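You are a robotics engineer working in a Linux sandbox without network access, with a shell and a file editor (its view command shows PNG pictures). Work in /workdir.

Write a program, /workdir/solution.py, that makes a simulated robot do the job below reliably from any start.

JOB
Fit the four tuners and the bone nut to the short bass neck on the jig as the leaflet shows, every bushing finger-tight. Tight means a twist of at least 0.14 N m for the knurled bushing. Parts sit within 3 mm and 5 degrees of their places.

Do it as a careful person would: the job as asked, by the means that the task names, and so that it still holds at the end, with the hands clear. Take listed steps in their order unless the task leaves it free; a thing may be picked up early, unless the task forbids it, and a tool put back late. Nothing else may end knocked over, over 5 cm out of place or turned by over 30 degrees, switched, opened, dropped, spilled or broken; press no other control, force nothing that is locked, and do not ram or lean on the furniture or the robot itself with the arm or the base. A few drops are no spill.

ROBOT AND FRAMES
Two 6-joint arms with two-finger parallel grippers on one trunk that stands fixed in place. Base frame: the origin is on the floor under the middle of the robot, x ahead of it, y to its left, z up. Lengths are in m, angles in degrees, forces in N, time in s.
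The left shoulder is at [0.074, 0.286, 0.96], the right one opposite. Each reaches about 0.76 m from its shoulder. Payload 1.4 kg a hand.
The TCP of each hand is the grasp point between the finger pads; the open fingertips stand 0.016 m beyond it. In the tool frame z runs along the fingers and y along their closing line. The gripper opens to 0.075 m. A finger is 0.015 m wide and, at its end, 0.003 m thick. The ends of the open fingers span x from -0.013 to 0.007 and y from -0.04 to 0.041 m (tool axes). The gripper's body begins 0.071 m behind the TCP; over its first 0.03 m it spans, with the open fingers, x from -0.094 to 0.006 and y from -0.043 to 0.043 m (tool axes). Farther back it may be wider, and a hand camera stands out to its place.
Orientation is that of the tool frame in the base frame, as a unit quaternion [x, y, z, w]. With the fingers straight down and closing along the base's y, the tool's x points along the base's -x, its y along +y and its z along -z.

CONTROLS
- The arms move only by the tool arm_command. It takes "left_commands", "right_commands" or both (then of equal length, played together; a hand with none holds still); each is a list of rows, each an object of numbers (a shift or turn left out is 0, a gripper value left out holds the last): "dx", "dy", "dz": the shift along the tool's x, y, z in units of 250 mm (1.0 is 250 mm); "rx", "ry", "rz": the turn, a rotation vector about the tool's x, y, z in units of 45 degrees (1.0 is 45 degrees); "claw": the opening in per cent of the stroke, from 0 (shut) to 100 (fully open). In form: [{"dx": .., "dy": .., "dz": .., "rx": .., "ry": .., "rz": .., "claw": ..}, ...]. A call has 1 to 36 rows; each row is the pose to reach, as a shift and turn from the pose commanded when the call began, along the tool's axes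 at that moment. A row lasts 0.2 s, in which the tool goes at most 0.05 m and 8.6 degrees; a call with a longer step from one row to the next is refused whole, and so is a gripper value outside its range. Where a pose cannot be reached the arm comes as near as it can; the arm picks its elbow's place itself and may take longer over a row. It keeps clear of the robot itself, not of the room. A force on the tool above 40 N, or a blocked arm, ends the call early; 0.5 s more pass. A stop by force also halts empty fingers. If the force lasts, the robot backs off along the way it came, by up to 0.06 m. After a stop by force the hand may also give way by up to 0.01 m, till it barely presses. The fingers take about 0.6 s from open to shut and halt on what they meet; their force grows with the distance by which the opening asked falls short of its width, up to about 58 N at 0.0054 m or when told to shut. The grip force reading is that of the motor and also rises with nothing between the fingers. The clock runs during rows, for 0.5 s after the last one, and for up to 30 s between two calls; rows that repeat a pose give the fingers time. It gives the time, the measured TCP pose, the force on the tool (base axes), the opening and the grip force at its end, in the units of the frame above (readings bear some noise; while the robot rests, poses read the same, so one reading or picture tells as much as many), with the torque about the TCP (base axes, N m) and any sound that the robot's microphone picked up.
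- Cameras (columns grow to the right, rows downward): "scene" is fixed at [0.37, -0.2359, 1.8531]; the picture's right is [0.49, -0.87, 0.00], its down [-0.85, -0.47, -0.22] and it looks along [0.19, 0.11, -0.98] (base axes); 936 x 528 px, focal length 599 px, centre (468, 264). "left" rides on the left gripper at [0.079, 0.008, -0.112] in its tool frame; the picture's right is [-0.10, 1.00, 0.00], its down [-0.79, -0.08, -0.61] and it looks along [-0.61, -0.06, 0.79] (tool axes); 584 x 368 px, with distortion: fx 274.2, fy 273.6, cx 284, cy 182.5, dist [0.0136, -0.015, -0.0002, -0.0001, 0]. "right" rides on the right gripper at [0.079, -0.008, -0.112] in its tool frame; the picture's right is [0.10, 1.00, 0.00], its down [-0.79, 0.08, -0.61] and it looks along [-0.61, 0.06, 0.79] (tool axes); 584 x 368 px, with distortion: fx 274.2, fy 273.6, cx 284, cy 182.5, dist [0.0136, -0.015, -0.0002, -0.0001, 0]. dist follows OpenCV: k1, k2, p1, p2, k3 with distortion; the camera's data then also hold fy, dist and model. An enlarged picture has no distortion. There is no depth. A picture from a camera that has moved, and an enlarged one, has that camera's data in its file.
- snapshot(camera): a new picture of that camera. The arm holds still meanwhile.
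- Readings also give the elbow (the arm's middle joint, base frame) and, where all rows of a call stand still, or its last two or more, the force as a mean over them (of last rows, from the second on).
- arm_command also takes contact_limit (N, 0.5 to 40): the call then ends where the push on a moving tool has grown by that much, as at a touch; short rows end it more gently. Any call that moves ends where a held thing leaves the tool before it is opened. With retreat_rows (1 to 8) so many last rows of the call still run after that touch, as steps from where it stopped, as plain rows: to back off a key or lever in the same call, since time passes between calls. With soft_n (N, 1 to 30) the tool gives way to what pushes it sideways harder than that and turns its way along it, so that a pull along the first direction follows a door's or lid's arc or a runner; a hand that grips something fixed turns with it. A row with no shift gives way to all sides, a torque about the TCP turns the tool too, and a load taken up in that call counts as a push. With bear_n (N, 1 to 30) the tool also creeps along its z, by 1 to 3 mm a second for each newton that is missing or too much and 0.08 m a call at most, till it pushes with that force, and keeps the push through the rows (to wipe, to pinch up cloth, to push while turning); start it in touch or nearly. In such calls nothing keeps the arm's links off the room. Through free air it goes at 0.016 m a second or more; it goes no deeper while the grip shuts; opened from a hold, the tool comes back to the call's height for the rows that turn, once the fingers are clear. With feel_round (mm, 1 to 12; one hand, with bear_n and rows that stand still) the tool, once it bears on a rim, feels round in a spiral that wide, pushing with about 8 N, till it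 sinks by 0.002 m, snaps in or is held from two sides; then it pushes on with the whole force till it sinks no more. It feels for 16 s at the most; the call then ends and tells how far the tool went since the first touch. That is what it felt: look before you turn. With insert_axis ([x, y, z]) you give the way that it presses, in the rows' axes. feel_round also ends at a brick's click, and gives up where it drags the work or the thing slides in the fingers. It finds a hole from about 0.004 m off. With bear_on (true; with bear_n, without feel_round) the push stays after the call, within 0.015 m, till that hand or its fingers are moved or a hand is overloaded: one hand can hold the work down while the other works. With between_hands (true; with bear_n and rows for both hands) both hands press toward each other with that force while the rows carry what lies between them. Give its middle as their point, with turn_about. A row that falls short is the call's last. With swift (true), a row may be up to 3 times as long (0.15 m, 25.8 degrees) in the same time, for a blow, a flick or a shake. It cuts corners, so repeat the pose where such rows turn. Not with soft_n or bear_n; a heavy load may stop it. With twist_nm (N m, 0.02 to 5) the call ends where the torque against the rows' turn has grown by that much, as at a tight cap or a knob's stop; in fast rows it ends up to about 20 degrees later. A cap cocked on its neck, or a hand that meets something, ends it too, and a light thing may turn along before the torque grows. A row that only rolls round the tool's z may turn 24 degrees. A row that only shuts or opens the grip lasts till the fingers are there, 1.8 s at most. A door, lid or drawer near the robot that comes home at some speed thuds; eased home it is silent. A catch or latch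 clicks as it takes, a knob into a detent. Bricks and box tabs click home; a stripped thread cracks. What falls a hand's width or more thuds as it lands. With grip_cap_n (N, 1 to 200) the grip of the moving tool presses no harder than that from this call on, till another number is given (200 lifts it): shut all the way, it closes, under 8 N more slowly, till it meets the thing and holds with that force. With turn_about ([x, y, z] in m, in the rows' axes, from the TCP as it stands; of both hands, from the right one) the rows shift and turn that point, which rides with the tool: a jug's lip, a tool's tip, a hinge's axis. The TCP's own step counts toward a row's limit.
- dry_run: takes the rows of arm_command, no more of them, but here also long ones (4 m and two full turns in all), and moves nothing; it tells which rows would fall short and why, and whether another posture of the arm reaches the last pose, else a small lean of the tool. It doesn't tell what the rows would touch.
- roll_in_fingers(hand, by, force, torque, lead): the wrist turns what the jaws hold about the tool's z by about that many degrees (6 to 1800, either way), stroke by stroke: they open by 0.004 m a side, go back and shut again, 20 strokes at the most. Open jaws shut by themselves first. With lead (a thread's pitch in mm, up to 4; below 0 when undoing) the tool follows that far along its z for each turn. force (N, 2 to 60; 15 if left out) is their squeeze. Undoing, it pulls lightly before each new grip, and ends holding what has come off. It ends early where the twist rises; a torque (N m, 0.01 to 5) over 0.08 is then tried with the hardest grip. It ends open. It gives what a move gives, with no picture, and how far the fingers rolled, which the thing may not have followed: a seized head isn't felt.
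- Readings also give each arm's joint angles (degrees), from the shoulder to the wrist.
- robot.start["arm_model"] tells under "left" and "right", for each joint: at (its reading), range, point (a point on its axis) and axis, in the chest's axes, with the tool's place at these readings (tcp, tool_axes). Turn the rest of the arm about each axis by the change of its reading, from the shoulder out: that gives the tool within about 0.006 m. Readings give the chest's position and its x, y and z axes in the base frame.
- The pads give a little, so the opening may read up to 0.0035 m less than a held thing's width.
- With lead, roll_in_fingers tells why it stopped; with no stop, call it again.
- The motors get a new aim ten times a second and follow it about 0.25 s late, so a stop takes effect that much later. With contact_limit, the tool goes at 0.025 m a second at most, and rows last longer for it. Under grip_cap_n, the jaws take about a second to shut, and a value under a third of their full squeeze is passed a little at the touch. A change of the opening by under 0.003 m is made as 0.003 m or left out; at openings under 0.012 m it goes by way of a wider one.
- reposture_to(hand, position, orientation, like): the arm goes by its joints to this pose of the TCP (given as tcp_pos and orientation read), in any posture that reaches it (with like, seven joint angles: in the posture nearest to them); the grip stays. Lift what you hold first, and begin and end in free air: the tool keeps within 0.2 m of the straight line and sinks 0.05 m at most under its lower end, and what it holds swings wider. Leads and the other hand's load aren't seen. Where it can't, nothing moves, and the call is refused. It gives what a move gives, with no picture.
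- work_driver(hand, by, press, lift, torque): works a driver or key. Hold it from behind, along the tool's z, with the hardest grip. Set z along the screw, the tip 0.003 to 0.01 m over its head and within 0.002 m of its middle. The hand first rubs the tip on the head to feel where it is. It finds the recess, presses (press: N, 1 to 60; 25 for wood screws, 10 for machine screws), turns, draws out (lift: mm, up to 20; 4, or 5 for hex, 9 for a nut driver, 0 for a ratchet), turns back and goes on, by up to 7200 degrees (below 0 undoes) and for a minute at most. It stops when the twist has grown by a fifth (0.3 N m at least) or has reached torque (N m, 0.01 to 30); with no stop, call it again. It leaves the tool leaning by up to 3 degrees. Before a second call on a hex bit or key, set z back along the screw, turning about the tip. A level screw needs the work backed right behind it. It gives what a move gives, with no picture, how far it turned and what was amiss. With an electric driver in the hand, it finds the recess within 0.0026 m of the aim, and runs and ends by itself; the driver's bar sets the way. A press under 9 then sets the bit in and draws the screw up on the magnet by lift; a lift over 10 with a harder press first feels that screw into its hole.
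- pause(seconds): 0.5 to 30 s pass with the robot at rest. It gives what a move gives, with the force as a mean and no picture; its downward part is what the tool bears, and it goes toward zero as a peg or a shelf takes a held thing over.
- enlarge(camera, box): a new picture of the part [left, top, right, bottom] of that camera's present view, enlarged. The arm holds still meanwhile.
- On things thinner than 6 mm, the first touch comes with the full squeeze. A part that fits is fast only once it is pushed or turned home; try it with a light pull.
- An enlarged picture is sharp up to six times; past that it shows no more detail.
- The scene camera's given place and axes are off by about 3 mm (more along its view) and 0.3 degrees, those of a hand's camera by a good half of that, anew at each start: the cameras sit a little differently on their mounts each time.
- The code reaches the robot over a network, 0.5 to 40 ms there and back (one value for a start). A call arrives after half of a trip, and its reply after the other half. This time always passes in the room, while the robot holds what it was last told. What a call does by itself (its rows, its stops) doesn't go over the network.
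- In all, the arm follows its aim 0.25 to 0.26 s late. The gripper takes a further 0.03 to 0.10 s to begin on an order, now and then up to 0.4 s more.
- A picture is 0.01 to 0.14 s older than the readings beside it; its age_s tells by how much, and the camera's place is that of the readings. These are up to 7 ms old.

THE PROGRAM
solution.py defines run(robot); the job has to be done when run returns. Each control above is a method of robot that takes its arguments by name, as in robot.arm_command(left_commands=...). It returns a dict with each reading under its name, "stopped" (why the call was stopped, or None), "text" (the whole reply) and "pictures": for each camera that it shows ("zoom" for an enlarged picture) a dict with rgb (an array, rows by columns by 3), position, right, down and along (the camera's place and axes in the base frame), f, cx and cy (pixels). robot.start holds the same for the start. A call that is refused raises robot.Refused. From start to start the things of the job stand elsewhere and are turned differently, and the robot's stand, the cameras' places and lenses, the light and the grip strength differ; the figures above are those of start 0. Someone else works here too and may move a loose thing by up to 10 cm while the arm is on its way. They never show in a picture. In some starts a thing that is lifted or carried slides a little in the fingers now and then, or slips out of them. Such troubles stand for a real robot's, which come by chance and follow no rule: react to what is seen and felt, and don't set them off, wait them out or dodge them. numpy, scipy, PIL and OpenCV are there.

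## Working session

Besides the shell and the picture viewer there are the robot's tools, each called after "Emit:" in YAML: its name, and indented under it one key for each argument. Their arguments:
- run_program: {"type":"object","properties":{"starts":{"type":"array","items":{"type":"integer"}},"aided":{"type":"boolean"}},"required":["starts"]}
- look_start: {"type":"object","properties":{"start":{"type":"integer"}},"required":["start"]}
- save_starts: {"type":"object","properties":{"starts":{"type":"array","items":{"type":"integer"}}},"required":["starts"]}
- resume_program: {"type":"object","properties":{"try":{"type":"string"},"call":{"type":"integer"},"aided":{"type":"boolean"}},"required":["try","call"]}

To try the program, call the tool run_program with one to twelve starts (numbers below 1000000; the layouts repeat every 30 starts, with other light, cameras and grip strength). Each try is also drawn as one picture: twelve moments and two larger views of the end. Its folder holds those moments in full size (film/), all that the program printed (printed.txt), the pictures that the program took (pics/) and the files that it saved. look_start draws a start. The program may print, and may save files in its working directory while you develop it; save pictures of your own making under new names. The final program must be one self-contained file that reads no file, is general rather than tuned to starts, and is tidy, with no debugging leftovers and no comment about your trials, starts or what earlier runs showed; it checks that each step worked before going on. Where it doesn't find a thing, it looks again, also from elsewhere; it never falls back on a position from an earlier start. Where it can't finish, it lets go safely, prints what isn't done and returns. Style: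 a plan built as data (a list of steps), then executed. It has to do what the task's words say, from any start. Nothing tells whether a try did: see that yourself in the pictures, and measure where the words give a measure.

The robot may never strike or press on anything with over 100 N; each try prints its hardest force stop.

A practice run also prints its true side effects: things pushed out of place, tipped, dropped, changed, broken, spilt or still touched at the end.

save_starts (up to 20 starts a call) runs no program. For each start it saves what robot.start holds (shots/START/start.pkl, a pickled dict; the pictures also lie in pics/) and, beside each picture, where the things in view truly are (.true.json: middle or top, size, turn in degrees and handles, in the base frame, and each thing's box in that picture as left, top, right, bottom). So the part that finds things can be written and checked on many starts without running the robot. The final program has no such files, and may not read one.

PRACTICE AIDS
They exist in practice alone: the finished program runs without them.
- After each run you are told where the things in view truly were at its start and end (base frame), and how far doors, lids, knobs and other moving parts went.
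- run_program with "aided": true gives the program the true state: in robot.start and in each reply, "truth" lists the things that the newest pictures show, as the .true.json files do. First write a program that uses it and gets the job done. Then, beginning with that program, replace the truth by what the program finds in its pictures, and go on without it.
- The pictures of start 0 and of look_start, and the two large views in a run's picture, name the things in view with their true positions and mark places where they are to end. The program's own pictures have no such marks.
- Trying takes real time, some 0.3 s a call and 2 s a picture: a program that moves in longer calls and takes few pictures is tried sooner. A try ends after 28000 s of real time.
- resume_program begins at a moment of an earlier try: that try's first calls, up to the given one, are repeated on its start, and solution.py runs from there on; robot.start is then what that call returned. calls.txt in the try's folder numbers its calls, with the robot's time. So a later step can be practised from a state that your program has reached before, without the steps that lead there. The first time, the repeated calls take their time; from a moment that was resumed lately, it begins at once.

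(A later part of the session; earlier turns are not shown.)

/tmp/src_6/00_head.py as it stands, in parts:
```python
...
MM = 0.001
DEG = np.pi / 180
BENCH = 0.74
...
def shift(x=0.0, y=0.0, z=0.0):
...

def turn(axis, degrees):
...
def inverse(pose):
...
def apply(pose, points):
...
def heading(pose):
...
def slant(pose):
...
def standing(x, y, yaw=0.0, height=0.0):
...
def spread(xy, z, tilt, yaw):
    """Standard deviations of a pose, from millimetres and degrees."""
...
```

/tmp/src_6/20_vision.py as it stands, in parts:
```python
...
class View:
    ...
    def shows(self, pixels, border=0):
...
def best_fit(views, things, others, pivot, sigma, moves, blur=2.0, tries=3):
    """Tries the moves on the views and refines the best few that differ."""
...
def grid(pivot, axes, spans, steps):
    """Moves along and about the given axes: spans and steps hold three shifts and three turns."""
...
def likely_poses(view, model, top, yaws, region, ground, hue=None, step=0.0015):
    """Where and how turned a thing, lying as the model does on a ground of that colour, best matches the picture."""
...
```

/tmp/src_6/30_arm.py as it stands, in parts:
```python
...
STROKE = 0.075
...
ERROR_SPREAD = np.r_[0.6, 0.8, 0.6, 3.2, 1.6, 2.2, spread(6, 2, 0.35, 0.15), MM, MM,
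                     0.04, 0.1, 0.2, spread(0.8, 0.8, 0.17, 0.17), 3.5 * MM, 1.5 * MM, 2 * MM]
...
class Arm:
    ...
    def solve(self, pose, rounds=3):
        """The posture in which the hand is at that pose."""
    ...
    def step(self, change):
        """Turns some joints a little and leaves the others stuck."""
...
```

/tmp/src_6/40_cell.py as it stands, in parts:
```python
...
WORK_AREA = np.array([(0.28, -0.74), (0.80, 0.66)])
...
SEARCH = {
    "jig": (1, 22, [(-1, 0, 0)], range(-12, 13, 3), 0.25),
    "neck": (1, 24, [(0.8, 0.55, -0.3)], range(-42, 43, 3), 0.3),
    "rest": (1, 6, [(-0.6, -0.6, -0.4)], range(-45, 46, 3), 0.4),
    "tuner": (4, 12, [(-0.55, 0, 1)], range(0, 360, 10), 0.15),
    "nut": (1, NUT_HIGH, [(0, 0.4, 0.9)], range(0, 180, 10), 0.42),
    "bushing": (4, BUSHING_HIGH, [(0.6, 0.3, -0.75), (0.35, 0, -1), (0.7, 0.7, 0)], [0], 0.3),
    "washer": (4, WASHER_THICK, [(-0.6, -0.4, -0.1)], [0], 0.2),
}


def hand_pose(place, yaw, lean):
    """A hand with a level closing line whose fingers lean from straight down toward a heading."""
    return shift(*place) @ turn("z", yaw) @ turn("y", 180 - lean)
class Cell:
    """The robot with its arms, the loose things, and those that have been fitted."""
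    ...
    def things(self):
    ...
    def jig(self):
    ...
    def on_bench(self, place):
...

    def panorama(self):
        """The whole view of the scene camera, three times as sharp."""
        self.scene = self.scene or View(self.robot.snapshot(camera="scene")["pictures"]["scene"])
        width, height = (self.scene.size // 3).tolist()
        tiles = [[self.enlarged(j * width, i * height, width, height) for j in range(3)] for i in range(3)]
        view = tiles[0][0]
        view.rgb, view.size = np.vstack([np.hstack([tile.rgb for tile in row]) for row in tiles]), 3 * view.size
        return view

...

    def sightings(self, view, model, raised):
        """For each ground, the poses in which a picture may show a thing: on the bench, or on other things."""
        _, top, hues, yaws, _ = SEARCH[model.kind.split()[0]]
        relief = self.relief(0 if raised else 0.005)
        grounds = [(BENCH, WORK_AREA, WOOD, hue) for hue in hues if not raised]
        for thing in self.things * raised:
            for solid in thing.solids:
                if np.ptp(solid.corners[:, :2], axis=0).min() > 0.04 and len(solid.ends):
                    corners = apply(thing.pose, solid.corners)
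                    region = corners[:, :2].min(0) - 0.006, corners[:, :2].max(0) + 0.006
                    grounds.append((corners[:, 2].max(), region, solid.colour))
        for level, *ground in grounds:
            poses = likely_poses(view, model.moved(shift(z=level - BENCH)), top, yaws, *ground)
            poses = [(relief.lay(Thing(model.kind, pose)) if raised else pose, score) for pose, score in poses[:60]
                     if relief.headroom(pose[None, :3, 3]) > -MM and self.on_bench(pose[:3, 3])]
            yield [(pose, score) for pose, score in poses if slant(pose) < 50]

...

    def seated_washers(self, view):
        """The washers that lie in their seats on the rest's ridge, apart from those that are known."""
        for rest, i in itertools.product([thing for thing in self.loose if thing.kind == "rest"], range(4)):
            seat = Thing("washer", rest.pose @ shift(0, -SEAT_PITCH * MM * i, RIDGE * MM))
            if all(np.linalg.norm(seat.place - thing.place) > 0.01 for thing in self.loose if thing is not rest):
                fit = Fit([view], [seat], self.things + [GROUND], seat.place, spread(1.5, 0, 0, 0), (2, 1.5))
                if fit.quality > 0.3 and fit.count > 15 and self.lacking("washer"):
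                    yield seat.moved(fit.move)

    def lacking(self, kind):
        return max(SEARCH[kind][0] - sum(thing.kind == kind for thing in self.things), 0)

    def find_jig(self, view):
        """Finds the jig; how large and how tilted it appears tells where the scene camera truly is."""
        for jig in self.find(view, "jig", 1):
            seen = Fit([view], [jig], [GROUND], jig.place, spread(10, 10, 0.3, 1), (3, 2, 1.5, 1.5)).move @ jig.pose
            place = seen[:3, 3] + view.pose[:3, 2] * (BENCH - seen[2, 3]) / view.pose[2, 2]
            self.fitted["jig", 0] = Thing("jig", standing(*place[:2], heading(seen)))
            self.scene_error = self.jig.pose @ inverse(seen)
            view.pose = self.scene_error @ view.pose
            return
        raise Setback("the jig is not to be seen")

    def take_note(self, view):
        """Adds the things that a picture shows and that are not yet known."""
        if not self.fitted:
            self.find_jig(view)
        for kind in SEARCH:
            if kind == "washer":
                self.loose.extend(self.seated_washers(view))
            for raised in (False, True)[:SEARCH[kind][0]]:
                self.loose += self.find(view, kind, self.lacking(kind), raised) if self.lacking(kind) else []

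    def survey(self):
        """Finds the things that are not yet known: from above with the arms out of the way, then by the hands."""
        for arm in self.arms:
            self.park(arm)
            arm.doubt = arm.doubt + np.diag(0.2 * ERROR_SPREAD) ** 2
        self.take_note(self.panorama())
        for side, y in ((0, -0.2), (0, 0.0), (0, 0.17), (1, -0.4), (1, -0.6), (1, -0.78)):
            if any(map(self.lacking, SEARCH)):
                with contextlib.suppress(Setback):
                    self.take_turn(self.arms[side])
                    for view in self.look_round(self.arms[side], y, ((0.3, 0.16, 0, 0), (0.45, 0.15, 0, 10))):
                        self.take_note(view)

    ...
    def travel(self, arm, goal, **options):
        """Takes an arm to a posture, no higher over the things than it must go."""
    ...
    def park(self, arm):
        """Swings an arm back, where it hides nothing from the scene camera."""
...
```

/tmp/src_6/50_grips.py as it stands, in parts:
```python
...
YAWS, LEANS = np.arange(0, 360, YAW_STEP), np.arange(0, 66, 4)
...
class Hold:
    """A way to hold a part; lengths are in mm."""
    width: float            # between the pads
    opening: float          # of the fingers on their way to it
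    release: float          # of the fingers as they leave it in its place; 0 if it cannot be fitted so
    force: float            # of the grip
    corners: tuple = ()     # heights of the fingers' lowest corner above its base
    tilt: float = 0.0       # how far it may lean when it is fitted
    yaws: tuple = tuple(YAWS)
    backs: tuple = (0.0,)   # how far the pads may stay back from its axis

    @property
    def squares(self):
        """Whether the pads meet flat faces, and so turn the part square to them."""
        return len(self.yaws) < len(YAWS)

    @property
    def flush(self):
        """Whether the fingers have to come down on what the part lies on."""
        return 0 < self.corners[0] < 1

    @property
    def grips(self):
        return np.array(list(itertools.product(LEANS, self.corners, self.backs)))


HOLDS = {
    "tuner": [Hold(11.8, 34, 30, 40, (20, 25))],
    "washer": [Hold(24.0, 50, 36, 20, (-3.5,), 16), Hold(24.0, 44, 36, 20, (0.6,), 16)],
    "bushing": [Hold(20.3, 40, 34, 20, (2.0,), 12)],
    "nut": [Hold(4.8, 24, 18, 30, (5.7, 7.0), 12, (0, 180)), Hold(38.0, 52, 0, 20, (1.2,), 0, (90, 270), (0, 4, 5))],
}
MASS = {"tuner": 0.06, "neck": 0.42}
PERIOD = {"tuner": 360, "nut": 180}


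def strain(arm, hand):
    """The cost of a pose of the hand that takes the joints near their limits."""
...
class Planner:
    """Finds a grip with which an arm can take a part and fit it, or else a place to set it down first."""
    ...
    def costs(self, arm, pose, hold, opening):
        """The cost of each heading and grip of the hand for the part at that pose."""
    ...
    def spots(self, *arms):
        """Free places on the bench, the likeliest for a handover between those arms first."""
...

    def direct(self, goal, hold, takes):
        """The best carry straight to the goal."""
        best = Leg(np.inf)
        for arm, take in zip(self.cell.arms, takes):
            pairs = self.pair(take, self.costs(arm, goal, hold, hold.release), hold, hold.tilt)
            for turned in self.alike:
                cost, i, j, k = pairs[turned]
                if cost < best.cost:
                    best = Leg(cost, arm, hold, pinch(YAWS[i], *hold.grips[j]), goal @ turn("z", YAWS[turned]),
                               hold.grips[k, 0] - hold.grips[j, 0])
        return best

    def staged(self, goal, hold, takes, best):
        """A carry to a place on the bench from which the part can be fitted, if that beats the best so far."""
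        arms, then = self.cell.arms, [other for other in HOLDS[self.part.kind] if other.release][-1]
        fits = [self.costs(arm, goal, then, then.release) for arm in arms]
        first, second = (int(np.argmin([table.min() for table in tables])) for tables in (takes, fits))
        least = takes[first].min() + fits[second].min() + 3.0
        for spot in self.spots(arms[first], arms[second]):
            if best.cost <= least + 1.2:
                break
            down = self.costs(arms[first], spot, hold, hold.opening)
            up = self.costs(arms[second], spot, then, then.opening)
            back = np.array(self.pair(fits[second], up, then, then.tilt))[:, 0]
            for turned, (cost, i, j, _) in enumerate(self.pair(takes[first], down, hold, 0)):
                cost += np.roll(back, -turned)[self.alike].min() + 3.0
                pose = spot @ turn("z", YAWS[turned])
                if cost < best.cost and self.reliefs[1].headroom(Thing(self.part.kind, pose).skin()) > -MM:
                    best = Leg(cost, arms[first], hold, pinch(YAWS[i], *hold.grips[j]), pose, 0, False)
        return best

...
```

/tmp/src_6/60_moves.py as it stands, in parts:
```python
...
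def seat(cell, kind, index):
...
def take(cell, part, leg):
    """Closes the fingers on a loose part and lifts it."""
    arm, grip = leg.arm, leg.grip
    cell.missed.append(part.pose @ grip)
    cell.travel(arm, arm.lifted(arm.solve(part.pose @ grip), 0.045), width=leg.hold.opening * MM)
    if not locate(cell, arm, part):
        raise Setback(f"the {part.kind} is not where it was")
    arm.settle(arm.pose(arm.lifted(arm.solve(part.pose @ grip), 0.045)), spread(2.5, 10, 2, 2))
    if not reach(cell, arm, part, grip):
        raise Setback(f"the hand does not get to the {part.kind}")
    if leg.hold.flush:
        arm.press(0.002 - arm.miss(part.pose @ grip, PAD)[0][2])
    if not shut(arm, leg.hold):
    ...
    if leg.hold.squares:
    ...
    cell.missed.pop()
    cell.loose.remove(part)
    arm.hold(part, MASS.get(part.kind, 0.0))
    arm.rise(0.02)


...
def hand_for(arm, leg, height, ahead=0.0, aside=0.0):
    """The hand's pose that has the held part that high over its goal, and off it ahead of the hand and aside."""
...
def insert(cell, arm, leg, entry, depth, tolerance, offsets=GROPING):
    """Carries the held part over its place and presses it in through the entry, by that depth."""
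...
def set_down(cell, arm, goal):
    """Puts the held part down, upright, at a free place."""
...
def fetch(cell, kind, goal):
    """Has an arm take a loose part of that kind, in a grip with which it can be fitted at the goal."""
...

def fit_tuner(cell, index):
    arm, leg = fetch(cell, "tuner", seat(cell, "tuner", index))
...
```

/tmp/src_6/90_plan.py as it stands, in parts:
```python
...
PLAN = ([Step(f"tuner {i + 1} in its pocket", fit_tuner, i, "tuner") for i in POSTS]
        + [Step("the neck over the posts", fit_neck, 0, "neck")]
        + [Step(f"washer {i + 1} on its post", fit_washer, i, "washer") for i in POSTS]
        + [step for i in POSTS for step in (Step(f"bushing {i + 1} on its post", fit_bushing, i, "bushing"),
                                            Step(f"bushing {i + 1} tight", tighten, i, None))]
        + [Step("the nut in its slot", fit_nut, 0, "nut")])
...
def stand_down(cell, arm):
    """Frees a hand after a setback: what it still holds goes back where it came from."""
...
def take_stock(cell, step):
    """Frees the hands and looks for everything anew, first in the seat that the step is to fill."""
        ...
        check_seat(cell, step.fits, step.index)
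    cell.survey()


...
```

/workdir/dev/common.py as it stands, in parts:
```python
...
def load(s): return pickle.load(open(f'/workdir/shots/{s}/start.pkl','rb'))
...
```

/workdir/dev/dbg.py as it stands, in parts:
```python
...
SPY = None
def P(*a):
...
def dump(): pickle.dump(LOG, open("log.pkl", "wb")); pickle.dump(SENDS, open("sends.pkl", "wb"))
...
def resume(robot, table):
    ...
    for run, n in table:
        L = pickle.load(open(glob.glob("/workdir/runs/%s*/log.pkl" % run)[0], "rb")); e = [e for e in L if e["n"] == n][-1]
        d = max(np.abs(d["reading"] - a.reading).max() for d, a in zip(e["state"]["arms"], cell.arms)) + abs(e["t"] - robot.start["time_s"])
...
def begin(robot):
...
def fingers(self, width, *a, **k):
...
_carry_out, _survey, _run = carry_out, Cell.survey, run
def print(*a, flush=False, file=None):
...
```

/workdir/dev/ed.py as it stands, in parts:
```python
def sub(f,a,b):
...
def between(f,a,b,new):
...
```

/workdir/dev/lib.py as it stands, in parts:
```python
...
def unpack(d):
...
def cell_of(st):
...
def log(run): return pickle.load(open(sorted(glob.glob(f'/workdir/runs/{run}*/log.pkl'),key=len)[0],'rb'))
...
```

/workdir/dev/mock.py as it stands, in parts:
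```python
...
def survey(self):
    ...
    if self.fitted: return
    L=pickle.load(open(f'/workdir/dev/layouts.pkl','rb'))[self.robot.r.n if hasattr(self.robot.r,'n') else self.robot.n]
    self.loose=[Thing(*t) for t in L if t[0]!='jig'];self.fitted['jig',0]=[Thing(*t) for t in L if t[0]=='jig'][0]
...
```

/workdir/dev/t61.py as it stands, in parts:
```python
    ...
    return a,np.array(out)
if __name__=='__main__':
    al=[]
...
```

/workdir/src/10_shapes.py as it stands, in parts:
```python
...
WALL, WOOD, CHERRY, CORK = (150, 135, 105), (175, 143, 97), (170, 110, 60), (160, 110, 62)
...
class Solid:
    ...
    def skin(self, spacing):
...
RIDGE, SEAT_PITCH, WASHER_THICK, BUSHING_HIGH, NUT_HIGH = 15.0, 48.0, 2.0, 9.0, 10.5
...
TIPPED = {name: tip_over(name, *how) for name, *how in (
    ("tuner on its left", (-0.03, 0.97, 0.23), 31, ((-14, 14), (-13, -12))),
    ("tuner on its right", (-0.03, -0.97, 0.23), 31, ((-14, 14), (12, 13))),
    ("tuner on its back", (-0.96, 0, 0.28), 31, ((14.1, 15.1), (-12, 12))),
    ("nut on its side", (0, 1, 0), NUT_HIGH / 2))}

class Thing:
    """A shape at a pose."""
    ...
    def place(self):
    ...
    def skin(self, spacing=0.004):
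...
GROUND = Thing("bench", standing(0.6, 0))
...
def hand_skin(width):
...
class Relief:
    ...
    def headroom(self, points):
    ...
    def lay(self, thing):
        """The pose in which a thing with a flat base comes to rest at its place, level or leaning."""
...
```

```bash
cd /workdir && cat dev/ed.py && cat > /tmp/e.py <<'EOF'
import sys; sys.path.insert(0,'/workdir/dev')
from ed import *
sub('src/40_cell.py','''    "washer": (4, WASHER_THICK, [(-0.6, -0.4, -0.1)], [0], 0.2),
}''','''    "washer": (4, WASHER_THICK, [(-0.6, -0.4, -0.1)], [0], 0.2),
    "tuner on its left": (0, 26, [(-0.55, 0, 1)], range(0, 360, 10), 0.4),
    "tuner on its right": (0, 26, [(-0.55, 0, 1)], range(0, 360, 10), 0.4),
    "tuner on its back": (0, 30, [(-0.55, 0, 1)], range(0, 360, 10), 0.4),
    "nut on its side": (0, 4.8, [(0, 0.4, 0.9)], range(0, 180, 10), 0.42),
}''')
between('src/40_cell.py','    def sightings(self','    def seated_washers','''    def sightings(self, view, kind, shape, raised):
        """For each ground, the poses in which a picture may show a thing: on the bench, or on other things."""
        _, top, hues, yaws, _ = SEARCH[kind]
        relief = self.relief(0 if raised else 0.005)
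        grounds = [(BENCH, WORK_AREA, WOOD, hue) for hue in hues if not raised]
        for thing in self.things * raised:
            for solid in thing.solids:
                if np.ptp(solid.corners[:, :2], axis=0).min() > 0.04 and len(solid.ends):
                    corners = apply(thing.pose, solid.corners)
                    region = corners[:, :2].min(0) - 0.006, corners[:, :2].max(0) + 0.006
                    grounds.append((corners[:, 2].max(), region, solid.colour))
        for level, *ground in grounds:
            model = Thing(shape, shift(z=level))
            model.solids = model.solids[-1:] if kind in TIPPED else model.solids
            poses = likely_poses(view, model, top, yaws, *ground)
            poses = [(relief.lay(Thing(shape, pose)) if raised else pose, score) for pose, score in poses[:60]
                     if relief.headroom(pose[None, :3, 3]) > -MM and self.on_bench(pose[:3, 3])]
            yield [(pose, score) for pose, score in poses if slant(pose) < 50]

    def examine(self, view, kind, thing):
        """The best fit near a sighting, with its pose; seen at a slant, that may be off by the side that shows."""
        _, top, _, yaws, _ = SEARCH[kind]
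        ray, swing = thing.place - view.pose[:3, 3], 0.6 * DEG * (yaws[-1] - yaws[0]) / len(yaws)
        spans = (0.003 + top * MM * min(np.hypot(*ray[:2]) / -ray[2], 2), 0.003, 0, 0, 0, swing)
        moves = grid(thing.place, turn("z", np.arctan2(ray[1], ray[0]) / DEG)[:3, :3], spans, (MM,) * 5 + (swing / 3,))
        fit = best_fit([view], [thing], self.things + [GROUND], thing.place, spread(5, 0, 0, 5 * bool(swing)),
                       moves, 1.5, 2)
        return fit, fit.move @ thing.pose

    def matches(self, view, kind, count, raised):
        """The things of a kind that a picture may show, apart from those that are known, each with its merit.

        A tuner's case looks alike from four sides, so each of them is tried for its key.
        """
        shape, turns = ("tuner from above", (0, 90, 180, 270)) if kind == "tuner" else (kind, (0,))
        for poses in self.sightings(view, kind, shape, raised):
            for pose, score in poses[:2 * count + 2]:
                fit, pose = max((self.examine(view, kind, Thing(shape, pose @ turn("z", yaw))) for yaw in turns),
                                key=lambda entry: (entry[0].quality - 0.45) * entry[0].count)
                if fit.count > 15 and fit.quality > 0.5 + 0.12 * raised and score * fit.quality > SEARCH[kind][-1]:
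                    yield score * fit.quality, Thing(kind, pose)

    def find(self, view, kinds, count, grounds=(False,)):
        """So many of the best matches for those kinds, on the bench (False) or on other things (True)."""
        chosen = []
        found = [match for kind in kinds for raised in grounds for match in self.matches(view, kind, count, raised)]
        for _, thing in sorted(found, key=lambda match: -match[0]):
            if len(chosen) < count and all(np.linalg.norm(thing.place - t.place) > 0.018 for t in chosen):
                chosen.append(thing)
        return chosen

''')
sub('src/40_cell.py','sum(thing.kind == kind for thing in self.things)','sum(thing.kind.split()[0] == kind for thing in self.things)')
sub('src/40_cell.py','self.find(view, "jig", 1)','self.find(view, ["jig"], 1)')
between('src/40_cell.py','    def take_note(self','        for side, y in ((0, -0.2)','''    def take_note(self, view, handled=None):
        """Adds the things that a picture shows and that are not yet known; a part that was handled may have fallen."""
        if not self.fitted:
            self.find_jig(view)
        for kind in SEARCH:
            if kind == "washer":
                self.loose.extend(self.seated_washers(view))
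            if kind == handled and self.lacking(kind):
                self.loose += self.find(view, [name for name in TIPPED if name.startswith(kind)], 1, (False, True))
            for raised in (False, True)[:SEARCH[kind][0]]:
                self.loose += self.find(view, [kind], self.lacking(kind), [raised]) if self.lacking(kind) else []

    def survey(self, handled=None):
        """Finds the things that are not yet known: from above with the arms out of the way, then by the hands."""
        for arm in self.arms:
            self.park(arm)
            arm.doubt = arm.doubt + np.diag(0.2 * ERROR_SPREAD) ** 2
        self.take_note(self.panorama(), handled)
''')
sub('src/50_grips.py','''    backs: tuple = (0.0,)   # how far the pads may stay back from its axis
''','''    backs: tuple = (0.0,)   # how far the pads may stay back from its axis
    leans: tuple = tuple(LEANS)
''')
sub('src/50_grips.py','itertools.product(LEANS, self.corners','itertools.product(self.leans, self.corners')
sub('src/50_grips.py','''}
MASS = {"tuner": 0.06, "neck": 0.42}
PERIOD = {"tuner": 360, "nut": 180}
''','''    **dict.fromkeys(TIPPED, [Hold(11.8, 34, 30, 40, (4,), 24, (180,), (0,), LEANS[6:]),
                             Hold(11.8, 34, 0, 40, (4,), 0, (0,), (0,), LEANS[:6])]),
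    "nut on its side": [Hold(38.0, 52, 52, 20, (0.6,), 12, (0, 180), (3.5,))],
}
MASS = {"tuner": 0.06, "neck": 0.42}
PERIOD = {"tuner": 360, "nut": 180, **dict.fromkeys(TIPPED, 360)}
''')
sub('src/50_grips.py','''            down = self.costs(arms[first], spot, hold, hold.opening)
            up = self.costs(arms[second], spot, then, then.opening)
''','''            down = self.costs(arms[first], spot, dataclasses.replace(hold, yaws=YAWS), hold.opening)
            up = self.costs(arms[second], spot, dataclasses.replace(then, yaws=YAWS), then.opening)
''')
sub('src/50_grips.py','if cost < best.cost and self.reliefs[1].headroom(Thing(self.part.kind, pose).skin()) > -MM:','if cost < best.cost and self.has_room(pose):')
sub('src/50_grips.py','''    def direct(self''','''    def has_room(self, pose):
        return self.reliefs[1].headroom(Thing(self.part.kind, pose).skin()) > -MM

    def upright_goal(self):
        """Where a part that has fallen over can be stood up, with the most ways for the nearer arm to lean."""
        arm, hold = self.cell.arms[int(self.part.place[1] < 0)], HOLDS[self.part.kind][0]
        goals = [spot @ turn("z", yaw) @ inverse(TIPPED[self.part.kind]) for spot in self.spots(arm) for yaw in YAWS[::3]]
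        return min(goals, key=lambda goal: (not self.has_room(goal),
                                            self.costs(arm, goal, hold, hold.release).clip(0, 6).sum()))

    def direct(self''')
sub('src/60_moves.py','MASS.get(part.kind, 0.0)','MASS.get(part.kind.split()[0], 0.0)')
sub('src/60_moves.py','''def fit_tuner(cell''','''def stand_up(cell, part):
    """Takes a part that has fallen over and sets it down upright."""
    arm, leg = fetch(cell, part.kind, Planner(cell, part).upright_goal())
    upright = TIPPED[part.kind]
    arm.held, arm.grip = Thing(part.kind.split()[0], part.pose @ upright), arm.grip @ upright
    leg.goal, leg.grip = leg.goal @ upright, inverse(upright) @ leg.grip
    arm.taken_from = hand_for(arm, leg, 0) @ arm.grip
    set_down(cell, arm, arm.taken_from)


def fit_tuner(cell''')
sub('src/90_plan.py','''    cell.survey()
''','''    cell.survey(step.fits if cell.fitted else None)
    for part in [part for part in cell.loose if part.kind in TIPPED]:
        stand_up(cell, part)
        cell.loose.pop()
        cell.survey()
''')
sub('dev/dbg.py','''def survey(self):
    try: _survey(self)''','''def survey(self, *a):
    try: _survey(self, *a)''')
sub('dev/mock.py','def survey(self):','def survey(self,*a):')
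EOF
python /tmp/e.py && cat > dev/t121.py <<'EOF'
from lib import *
import sys
for k in TIPPED: SEARCH[k]=SEARCH[k][:-1]+(0.1,)
_ex=Cell.examine; Q={}
def examine(self,view,kind,thing):
    r=_ex(self,view,kind,thing); Q[r[1].tobytes()]=r[0]; r[0].quality0=r[0].quality; return r
Cell.examine=examine
def show(c,v,kinds,n,count=1):
    res=[(m,t,raised) for k in kinds for raised in (False,True) for m,t in c.matches(v,k,count,raised)]
    return ' | '.join('%s%s %.2f q%.2f n%d (%.0f %.0f %.0f)'%(t.kind.split()[-1],'^'*r,m,Q[t.pose.tobytes()].quality,Q[t.pose.tobytes()].count,*t.place[:2]/MM,heading(t.pose)) for m,t,r in sorted(res,key=lambda e:-e[0])[:n])
if __name__=='__main__':
  todo=[(d,i) for d in sorted(sum((glob.glob('/workdir/runs/%s*/log.pkl'%a) for a in sys.argv[2:]),[])) for i in (0,)]
  for d,i in todo[int(sys.argv[1])::2]:
    L=pickle.load(open(d,'rb')); Ps=[x for x in L if x['tag']=='panorama']
    if not Ps or Ps[0]['state']['fitted']: continue
    e=Ps[i]; v=unpack(e['view']); c=cell_of(e['state']); c.find_jig(v); t0=time.time()
    for kind in ('neck','rest'): c.loose+=c.find(v,[kind],1)
    print(d.split('/')[3],show(c,v,[k for k in TIPPED if 'tuner' in k],2),'%.0fs'%(time.time()-t0))
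    c.loose+=c.find(v,['tuner'],4)
    print('      ',show(c,v,['nut','nut on its side'],3),flush=True)
EOF
cd dev && (timeout 550 python t121.py 0 044 045 > /tmp/a0.txt & timeout 550 python t121.py 1 044 045 > /tmp/a1.txt; wait); cat /tmp/a0.txt /tmp/a1.txt
```

```text
def sub(f,a,b):
    f='/workdir/'+f; s=open(f).read(); assert s.count(a)==1,(f,s.count(a),a); open(f,'w').write(s.replace(a,b))
def between(f,a,b,new):
    f='/workdir/'+f; s=open(f).read(); i=s.index(a); j=s.index(b,i) if b else len(s); open(f,'w').write(s[:i]+new+s[j:])
044_start150  15s
       nut 0.82 q0.82 n59 (526 -566 168)
044_start152  15s
       nut 0.55 q0.65 n59 (599 -44 90) | side 0.28 q0.52 n44 (604 -45 0)
044_start156  16s
       nut 0.85 q0.85 n59 (450 -191 140) | side 0.40 q0.63 n66 (452 -189 50)
044_start160  16s
       nut 0.73 q0.78 n60 (406 -122 14)
044_start163  17s
       nut 0.90 q0.93 n61 (409 -163 76)
044_start17  17s
       nut 0.78 q0.91 n58 (526 -80 44) | side 0.35 q0.60 n63 (529 -81 134)
045_start151  16s
       nut 0.66 q0.68 n64 (493 -160 -2)
045_start155  14s
       nut 0.69 q0.70 n57 (418 -293 58) | side 0.37 q0.58 n62 (421 -296 149)
045_start158 right 0.35 q0.50 n149 (508 478 -119) 13s
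       nut 0.85 q0.84 n62 (555 -255 21)
045_start162  13s
       nut 0.81 q0.82 n55 (515 -293 148) | side 0.38 q0.59 n61 (515 -297 58)
045_start166  14s
       nut 0.67 q0.69 n53 (388 -127 8) | side 0.37 q0.54 n53 (390 -130 99)
045_start168  12s
       nut 0.91 q0.90 n57 (683 -326 39) | side 0.43 q0.64 n60 (683 -327 129)
044_start151  17s
       nut 0.66 q0.68 n64 (493 -160 -2)
044_start154  15s
       nut 0.69 q0.68 n50 (490 208 19)
044_start158 right 0.35 q0.50 n149 (508 478 -119) 16s
       nut 0.85 q0.84 n62 (555 -255 21)
044_start161  16s
       nut 0.91 q0.95 n37 (420 44 53)
044_start165  17s
       nut 0.88 q0.89 n61 (563 -107 67)
044_start44  24s
       nut 0.72 q0.70 n71 (379 -81 29) | side 0.37 q0.51 n69 (381 -86 119)
045_start153  14s
       nut 0.60 q0.64 n46 (538 -234 157)
045_start157  16s
       nut 0.70 q0.68 n57 (424 54 69)
045_start159  11s
       nut 0.72 q0.73 n54 (523 -111 78) | side 0.37 q0.59 n58 (527 -112 169)
045_start164  17s
       nut 0.60 q0.61 n59 (369 -76 28)
045_start167  13s
       nut 0.70 q0.76 n57 (522 -85 46) | side 0.34 q0.52 n64 (525 -87 133)
045_start169  15s
       nut 0.82 q0.82 n57 (504 -280 60)
```

```bash
cd /workdir && sed -i 's/"nut on its side": (0, 4.8, \[(0, 0.4, 0.9)\], range(0, 180, 10), 0.42)/"nut on its side": (0, 4.8, [(0, 0.4, 0.9)], range(0, 180, 10), 0.5)/' src/40_cell.py && cat > dev/m18.py <<'EOF'
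def run(robot):
    cell = begin(robot); cell.survey()
    rng = np.random.default_rng(robot.n); jig = cell.jig.place
    for k in range(4):
        kind = "nut on its side" if k == 3 else list(TIPPED)[k]
        old = [t for t in cell.loose if t.kind == kind.split()[0]][0]; cell.loose.remove(old)
        relief = cell.relief(0.003)
        while True:
            s = rng.uniform(); p = old.place[:2] * s + (1 - s) * (jig[:2] - [0, 0.07 + 0.1 * (k == 3)]) + rng.normal(size=2) * 0.02
            part = Thing(kind, standing(*p, rng.uniform(0, 360)))
            if relief.headroom(part.skin()) > -MM: break
        cell.loose.append(part); P("FALLEN", kind, part.place / MM, heading(part.pose))
        try: stand_up(cell, part); P("RESULT ok")
        except Setback as t:
            P("RESULT", t)
            for arm in cell.arms: stand_down(cell, arm)
EOF
python dev/build.py dev/dbg.py dev/m18.py && (timeout 560 python dev/mock.py 0 1 2 > /tmp/a0.txt 2>&1 & timeout 560 python dev/mock.py 3 4 5 > /tmp/a1.txt 2>&1; wait); grep -hE "FALLEN|RESULT|LEG|Error|line |mock" /tmp/a0.txt /tmp/a1.txt
```

```text
built 2266 lines
[4 9s] FALLEN tuner on its left [502.    0.2 740. ] 63.236023416921235
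[4 9s] LEG tuner on its left left 504,4 y-117 l36 -> 445,23 y-142 l67 w 11.8 tilt 20 last cost 3.3 cpu 0.0
[7 20s] LEG tuner on its left left 504,4 y-117 l36 -> 445,23 y-142 l67 w 11.8 tilt 20 last cost 3.3 cpu 0.0
[19 42s] RESULT ok
[19 42s] FALLEN tuner on its right [517.  133.2 740. ] 152.16739963115705
[19 42s] LEG tuner on its right left 511,136 y-28 l52 -> 474,180 y88 l51 w 11.8 tilt 4 last cost 1.3 cpu 0.0
[31 67s] RESULT ok
[31 67s] FALLEN tuner on its back [561.5 173.9 740. ] 54.10060808214206
[31 67s] LEG tuner on its back left 562,174 y54 l8 -> 534,231 y90 l8 w 11.8 tilt 0 stage cost 6.4 cpu 0.8
[43 87s] LEG tuner on its back left 533,237 y-90 l52 -> 534,240 y90 l54 w 11.8 tilt 4 last cost 1.3 cpu 0.0
[55 113s] RESULT ok
[55 113s] FALLEN nut on its side [ 640.4 -283.3  740. ] 18.72766838318746
[55 113s] LEG none nut on its side [ 0.6 -0.3  0.7] 0.0
[55 113s] RESULT no arm can take the nut on its side where it has to go
mock 0 sim 125 s, cpu 6 s
[4 9s] FALLEN tuner on its left [479.6 507.1 740. ] -6.9346080715540745
[4 9s] LEG tuner on its left left 480,507 y-7 l8 -> 466,510 y132 l8 w 11.8 tilt 0 stage cost 4.5 cpu 0.8
[7 20s] LEG tuner on its left left 480,507 y-7 l8 -> 466,510 y132 l8 w 11.8 tilt 0 stage cost 4.5 cpu 0.9
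[19 41s] LEG tuner on its left left 461,514 y-48 l52 -> 460,518 y128 l51 w 11.8 tilt 4 last cost 1.3 cpu 0.0
[31 67s] RESULT ok
[31 67s] FALLEN tuner on its right [378.8 394.7 740. ] 99.68083345633349
[31 67s] LEG tuner on its right left 378,398 y-80 l32 -> 393,401 y106 l71 w 11.8 tilt 24 last cost 3.0 cpu 0.0
[43 93s] RESULT ok
[43 93s] FALLEN tuner on its back [425.6 314.3 740. ] -57.64265242869281
[43 93s] LEG tuner on its back left 427,313 y-58 l0 -> 426,312 y108 l0 w 11.8 tilt 0 stage cost 4.3 cpu 0.8
[55 119s] LEG tuner on its back left 423,316 y-72 l52 -> 401,548 y126 l54 w 11.8 tilt 4 last cost 1.3 cpu 0.0
[67 146s] RESULT ok
[67 146s] FALLEN nut on its side [575.   38.9 740. ] 53.251932882584356
[67 146s] LEG none nut on its side [0.6 0.  0.7] 0.0
[67 146s] RESULT no arm can take the nut on its side where it has to go
mock 1 sim 157 s, cpu 9 s
[4 9s] FALLEN tuner on its left [450.9 469.7 740. ] 67.4109250992353
[4 9s] LEG tuner on its left left 452,472 y67 l0 -> 454,472 y126 l0 w 11.8 tilt 0 stage cost 4.3 cpu 0.8
[7 20s] LEG tuner on its left left 452,472 y67 l0 -> 454,472 y126 l0 w 11.8 tilt 0 stage cost 4.3 cpu 0.9
[19 41s] LEG tuner on its left left 450,475 y-54 l52 -> 499,478 y128 l51 w 11.8 tilt 4 last cost 1.3 cpu 0.0
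[31 67s] RESULT ok
[31 67s] FALLEN tuner on its right [450.4 295.  740. ] 179.30017977020924
[31 67s] LEG tuner on its right left 443,295 y-1 l52 -> 443,410 y106 l51 w 11.8 tilt 4 last cost 1.3 cpu 0.0
[43 92s] RESULT ok
[43 92s] FALLEN tuner on its back [420.  354.9 740. ] 175.859486310229
[43 92s] LEG tuner on its back left 413,355 y-4 l52 -> 410,348 y126 l54 w 11.8 tilt 4 last cost 1.7 cpu 0.0
[55 117s] RESULT ok
[55 117s] FALLEN nut on its side [586.1 -30.9 740. ] -150.2756193961695
[55 117s] LEG none nut on its side [ 0.6 -0.   0.7] 0.0
[55 117s] RESULT no arm can take the nut on its side where it has to go
mock 2 sim 129 s, cpu 8 s
[4 9s] FALLEN tuner on its left [543.9 487.5 740. ] -173.97353425630908
[4 9s] LEG tuner on its left left 537,487 y6 l52 -> 489,498 y128 l51 w 11.8 tilt 4 last cost 1.3 cpu 0.0
[7 20s] LEG tuner on its left left 537,487 y6 l52 -> 489,498 y128 l51 w 11.8 tilt 4 last cost 1.3 cpu 0.0
[19 42s] RESULT ok
[19 42s] FALLEN tuner on its right [387.5 413.9 740. ] 107.33871263667291
[19 42s] LEG tuner on its right left 386,418 y-73 l36 -> 382,431 y106 l67 w 11.8 tilt 20 last cost 2.3 cpu 0.0
[31 68s] RESULT ok
[31 68s] FALLEN tuner on its back [427.8 328.3 740. ] -61.24072526124757
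[31 68s] LEG none tuner on its back [0.4 0.3 0.7] 0.0
[31 68s] RESULT no arm can take the tuner on its back where it has to go
[36 78s] FALLEN nut on its side [ 550.6 -240.9  740. ] -19.02936126035623
[36 78s] LEG nut on its side right 549,-240 y-19 l4 -> 495,-198 y-90 l4 w 38.0 tilt 0 stage cost 6.0 cpu 12.1
[39 89s] LEG nut on its side right 549,-240 y-19 l4 -> 495,-198 y-90 l4 w 38.0 tilt 0 stage cost 6.0 cpu 12.7
[52 112s] LEG nut on its side right 494,-210 y90 l48 -> 535,-242 y-90 l42 w 38.0 tilt 4.0 last cost 2.2 cpu 0.1
[65 140s] RESULT ok
mock 3 sim 141 s, cpu 32 s
[4 9s] FALLEN tuner on its left [518.4 563.5 740. ] 29.10096860241678
[4 9s] LEG tuner on its left left 518,563 y29 l16 -> 496,499 y126 l16 w 11.8 tilt 0 stage cost 4.7 cpu 0.9
[7 20s] LEG tuner on its left left 518,563 y29 l16 -> 496,499 y126 l16 w 11.8 tilt 0 stage cost 4.7 cpu 0.8
[19 41s] LEG tuner on its left left 490,505 y-54 l52 -> 389,468 y128 l51 w 11.8 tilt 4 last cost 1.3 cpu 0.0
[31 68s] RESULT ok
[31 68s] FALLEN tuner on its right [490.9 388.3 740. ] 171.77526858211425
[31 68s] LEG tuner on its right left 485,389 y-8 l48 -> 485,380 y-92 l55 w 11.8 tilt 8 last cost 1.5 cpu 0.0
[43 92s] RESULT ok
[43 92s] FALLEN tuner on its back [442.  519.4 740. ] -140.8134179359629
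[43 92s] LEG tuner on its back left 437,515 y39 l48 -> 439,528 y126 l58 w 11.8 tilt 8 last cost 1.5 cpu 0.0
[55 117s] RESULT ok
[55 117s] FALLEN nut on its side [529.6 235.  740. ] 48.02247196260953
[55 117s] LEG none nut on its side [0.5 0.2 0.7] 0.0
[55 117s] RESULT no arm can take the nut on its side where it has to go
mock 4 sim 128 s, cpu 8 s
[4 9s] FALLEN tuner on its left [503.9 484.2 740. ] 102.88849683173098
[4 9s] LEG tuner on its left left 503,488 y-77 l32 -> 489,489 y128 l71 w 11.8 tilt 24 last cost 3.0 cpu 0.0
[7 20s] LEG tuner on its left left 503,488 y-77 l32 -> 489,489 y128 l71 w 11.8 tilt 24 last cost 3.0 cpu 0.0
[19 43s] RESULT ok
[19 43s] FALLEN tuner on its right [427.4 361.8 740. ] 0.43188609125831334
[19 43s] LEG tuner on its right left 429,362 y0 l0 -> 395,402 y120 l0 w 11.8 tilt 0 stage cost 4.3 cpu 1.7
[31 67s] LEG tuner on its right left 391,405 y-60 l52 -> 433,380 y106 l51 w 11.8 tilt 4 last cost 1.3 cpu 0.0
[43 93s] RESULT ok
[43 93s] FALLEN tuner on its back [462.2 317.8 740. ] 85.02988622251087
[43 93s] LEG tuner on its back left 463,322 y-95 l32 -> 393,320 y108 l74 w 11.8 tilt 24 last cost 3.2 cpu 0.0
[55 121s] RESULT ok
[55 121s] FALLEN nut on its side [ 465.3 -190.1  740. ] -72.74380100507246
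[55 121s] LEG nut on its side right 468,-198 y107 l40 -> 466,-203 y-90 l50 w 38.0 tilt 12.0 last cost 3.4 cpu 0.1
[59 138s] LEG nut on its side right 468,-198 y107 l40 -> 466,-203 y-90 l50 w 38.0 tilt 12.0 last cost 3.4 cpu 0.1
[72 165s] RESULT ok
mock 5 sim 165 s, cpu 8 s
```

```bash
cd /workdir && cat > /tmp/e.py <<'EOF'
import sys; sys.path.insert(0,'/workdir/dev')
from ed import *
sub('src/50_grips.py','''(0, 180), (3.5,))],''','''(0, 180), (3.5,)),
                        Hold(NUT_HIGH, 26, 0, 20, (0.6,), 0, (90, 270), (0, 4))],''')
EOF
python /tmp/e.py; cat > dev/e17.py <<'EOF'
_matches = Cell.matches
def matches(self, view, kind, count, raised):
    for m, t in _matches(self, view, kind, count, raised):
        if kind in TIPPED: P("  match", kind, raised, "%.2f" % m, t.place / MM, "%.0f sl %.0f" % (heading(t.pose), slant(t.pose)))
        yield m, t
Cell.matches = matches
def lay_down(cell, kind, rng):
    arm, leg = fetch(cell, kind, seat(cell, kind, 0))
    relief = cell.relief(0.01); points = np.vstack([hand_skin(STROKE), apply(inverse(arm.pose()), arm.held.skin())])
    for _ in range(3000):
        s = rng.uniform(); p = arm.taken_from[:3, 3] * s + (1 - s) * (leg.goal[:3, 3] - [0.03, 0, 0]); p[2] = BENCH + rng.uniform(0.025, 0.07)
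        pose = shift(*p) @ turn("z", rng.uniform(0, 360)) @ turn("x", rng.uniform(55, 75)) @ turn("z", rng.uniform(0, 360))
        hand = pose @ inverse(arm.grip)
        if strain(arm, hand) < 1.5 and relief.headroom(apply(hand, points)) > 0.008 and abs(arm.solve(hand)[0] - arm.q[0]) < 60: break
    else:
        P("no drop pose"); return
    cell.travel(arm, arm.solve(hand)); P("DROP", kind, p / MM, "axis", pose[:3, 2])
    arm.mock_width = 0; arm.fingers(0.04)
def run(robot):
    cell = begin(robot); rng = np.random.default_rng(int(abs(robot.start["right_tcp_pos"][0] + robot.start["left_tcp_pos"][1]) * 1e4))
    try:
        take_stock(cell, PLAN[0])
        for step in (PLAN[-1], PLAN[0], PLAN[0]):
            try: lay_down(cell, step.fits, rng)
            except Setback as t: P("PRE", t)
            for attempt in range(3):
                try:
                    take_stock(cell, step); P("RESULT", step.fits, "lacking", cell.lacking(step.fits), [(t.place / MM, round(heading(t.pose)), round(slant(t.pose))) for t in cell.loose if t.kind == step.fits])
                    if not cell.lacking(step.fits) or attempt: break
                except (Setback, SPY.Refused) as t: P("RESULT setback", t)
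            dump()
        for arm in cell.arms: stand_down(cell, arm)
    except Exception:
        traceback.print_exc()
    dump()
EOF
python dev/build.py dev/dbg.py dev/e17.py; sed -i 's/^if os.path.exists(.\/workdir\/dev\/mock_extra/if os.path.exists(\x27\/workdir\/dev\/mock_extra/' dev/mock.py; timeout 500 python dev/mock.py 3 2>&1 | grep -E "DROP|drop|RESULT|LEG|Error|line |mock|PRE"
```

```text
built 2286 lines
[4 9s] LEG nut right 536,-234 y-25 l0 -> 347,-80 y-0 l0 w 4.8 tilt 0 stage cost 3.4 cpu 3.0
[7 21s] LEG nut right 536,-234 y-25 l0 -> 347,-80 y-0 l0 w 4.8 tilt 0 stage cost 3.4 cpu 3.0
[19 41s] LEG nut left 342,-81 y-0 l20 -> 597,237 y0 l20 w 4.8 tilt 0.0 last cost 0.4 cpu 0.1
[23 57s] LEG nut left 342,-81 y-0 l20 -> 597,237 y0 l20 w 4.8 tilt 0.0 last cost 0.4 cpu 0.1
[29 71s] DROP nut [399.4  -2.7 786.9] axis [-0.9 -0.3  0.4]
  File "/workdir/solution.py", line 2277, in run
    take_stock(cell, step); P("RESULT", step.fits, "lacking", cell.lacking(step.fits), [(t.place / MM, round(heading(t.pose)), round(slant(t.pose))) for t in cell.loose if t.kind == step.fits])
  File "/workdir/solution.py", line 2041, in take_stock
  File "/workdir/solution.py", line 2234, in check_seat
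  File "/workdir/dev/mock.py", line 43, in <lambda>
IndexError: list index out of range
mock 3 sim 87 s, cpu 8 s
```

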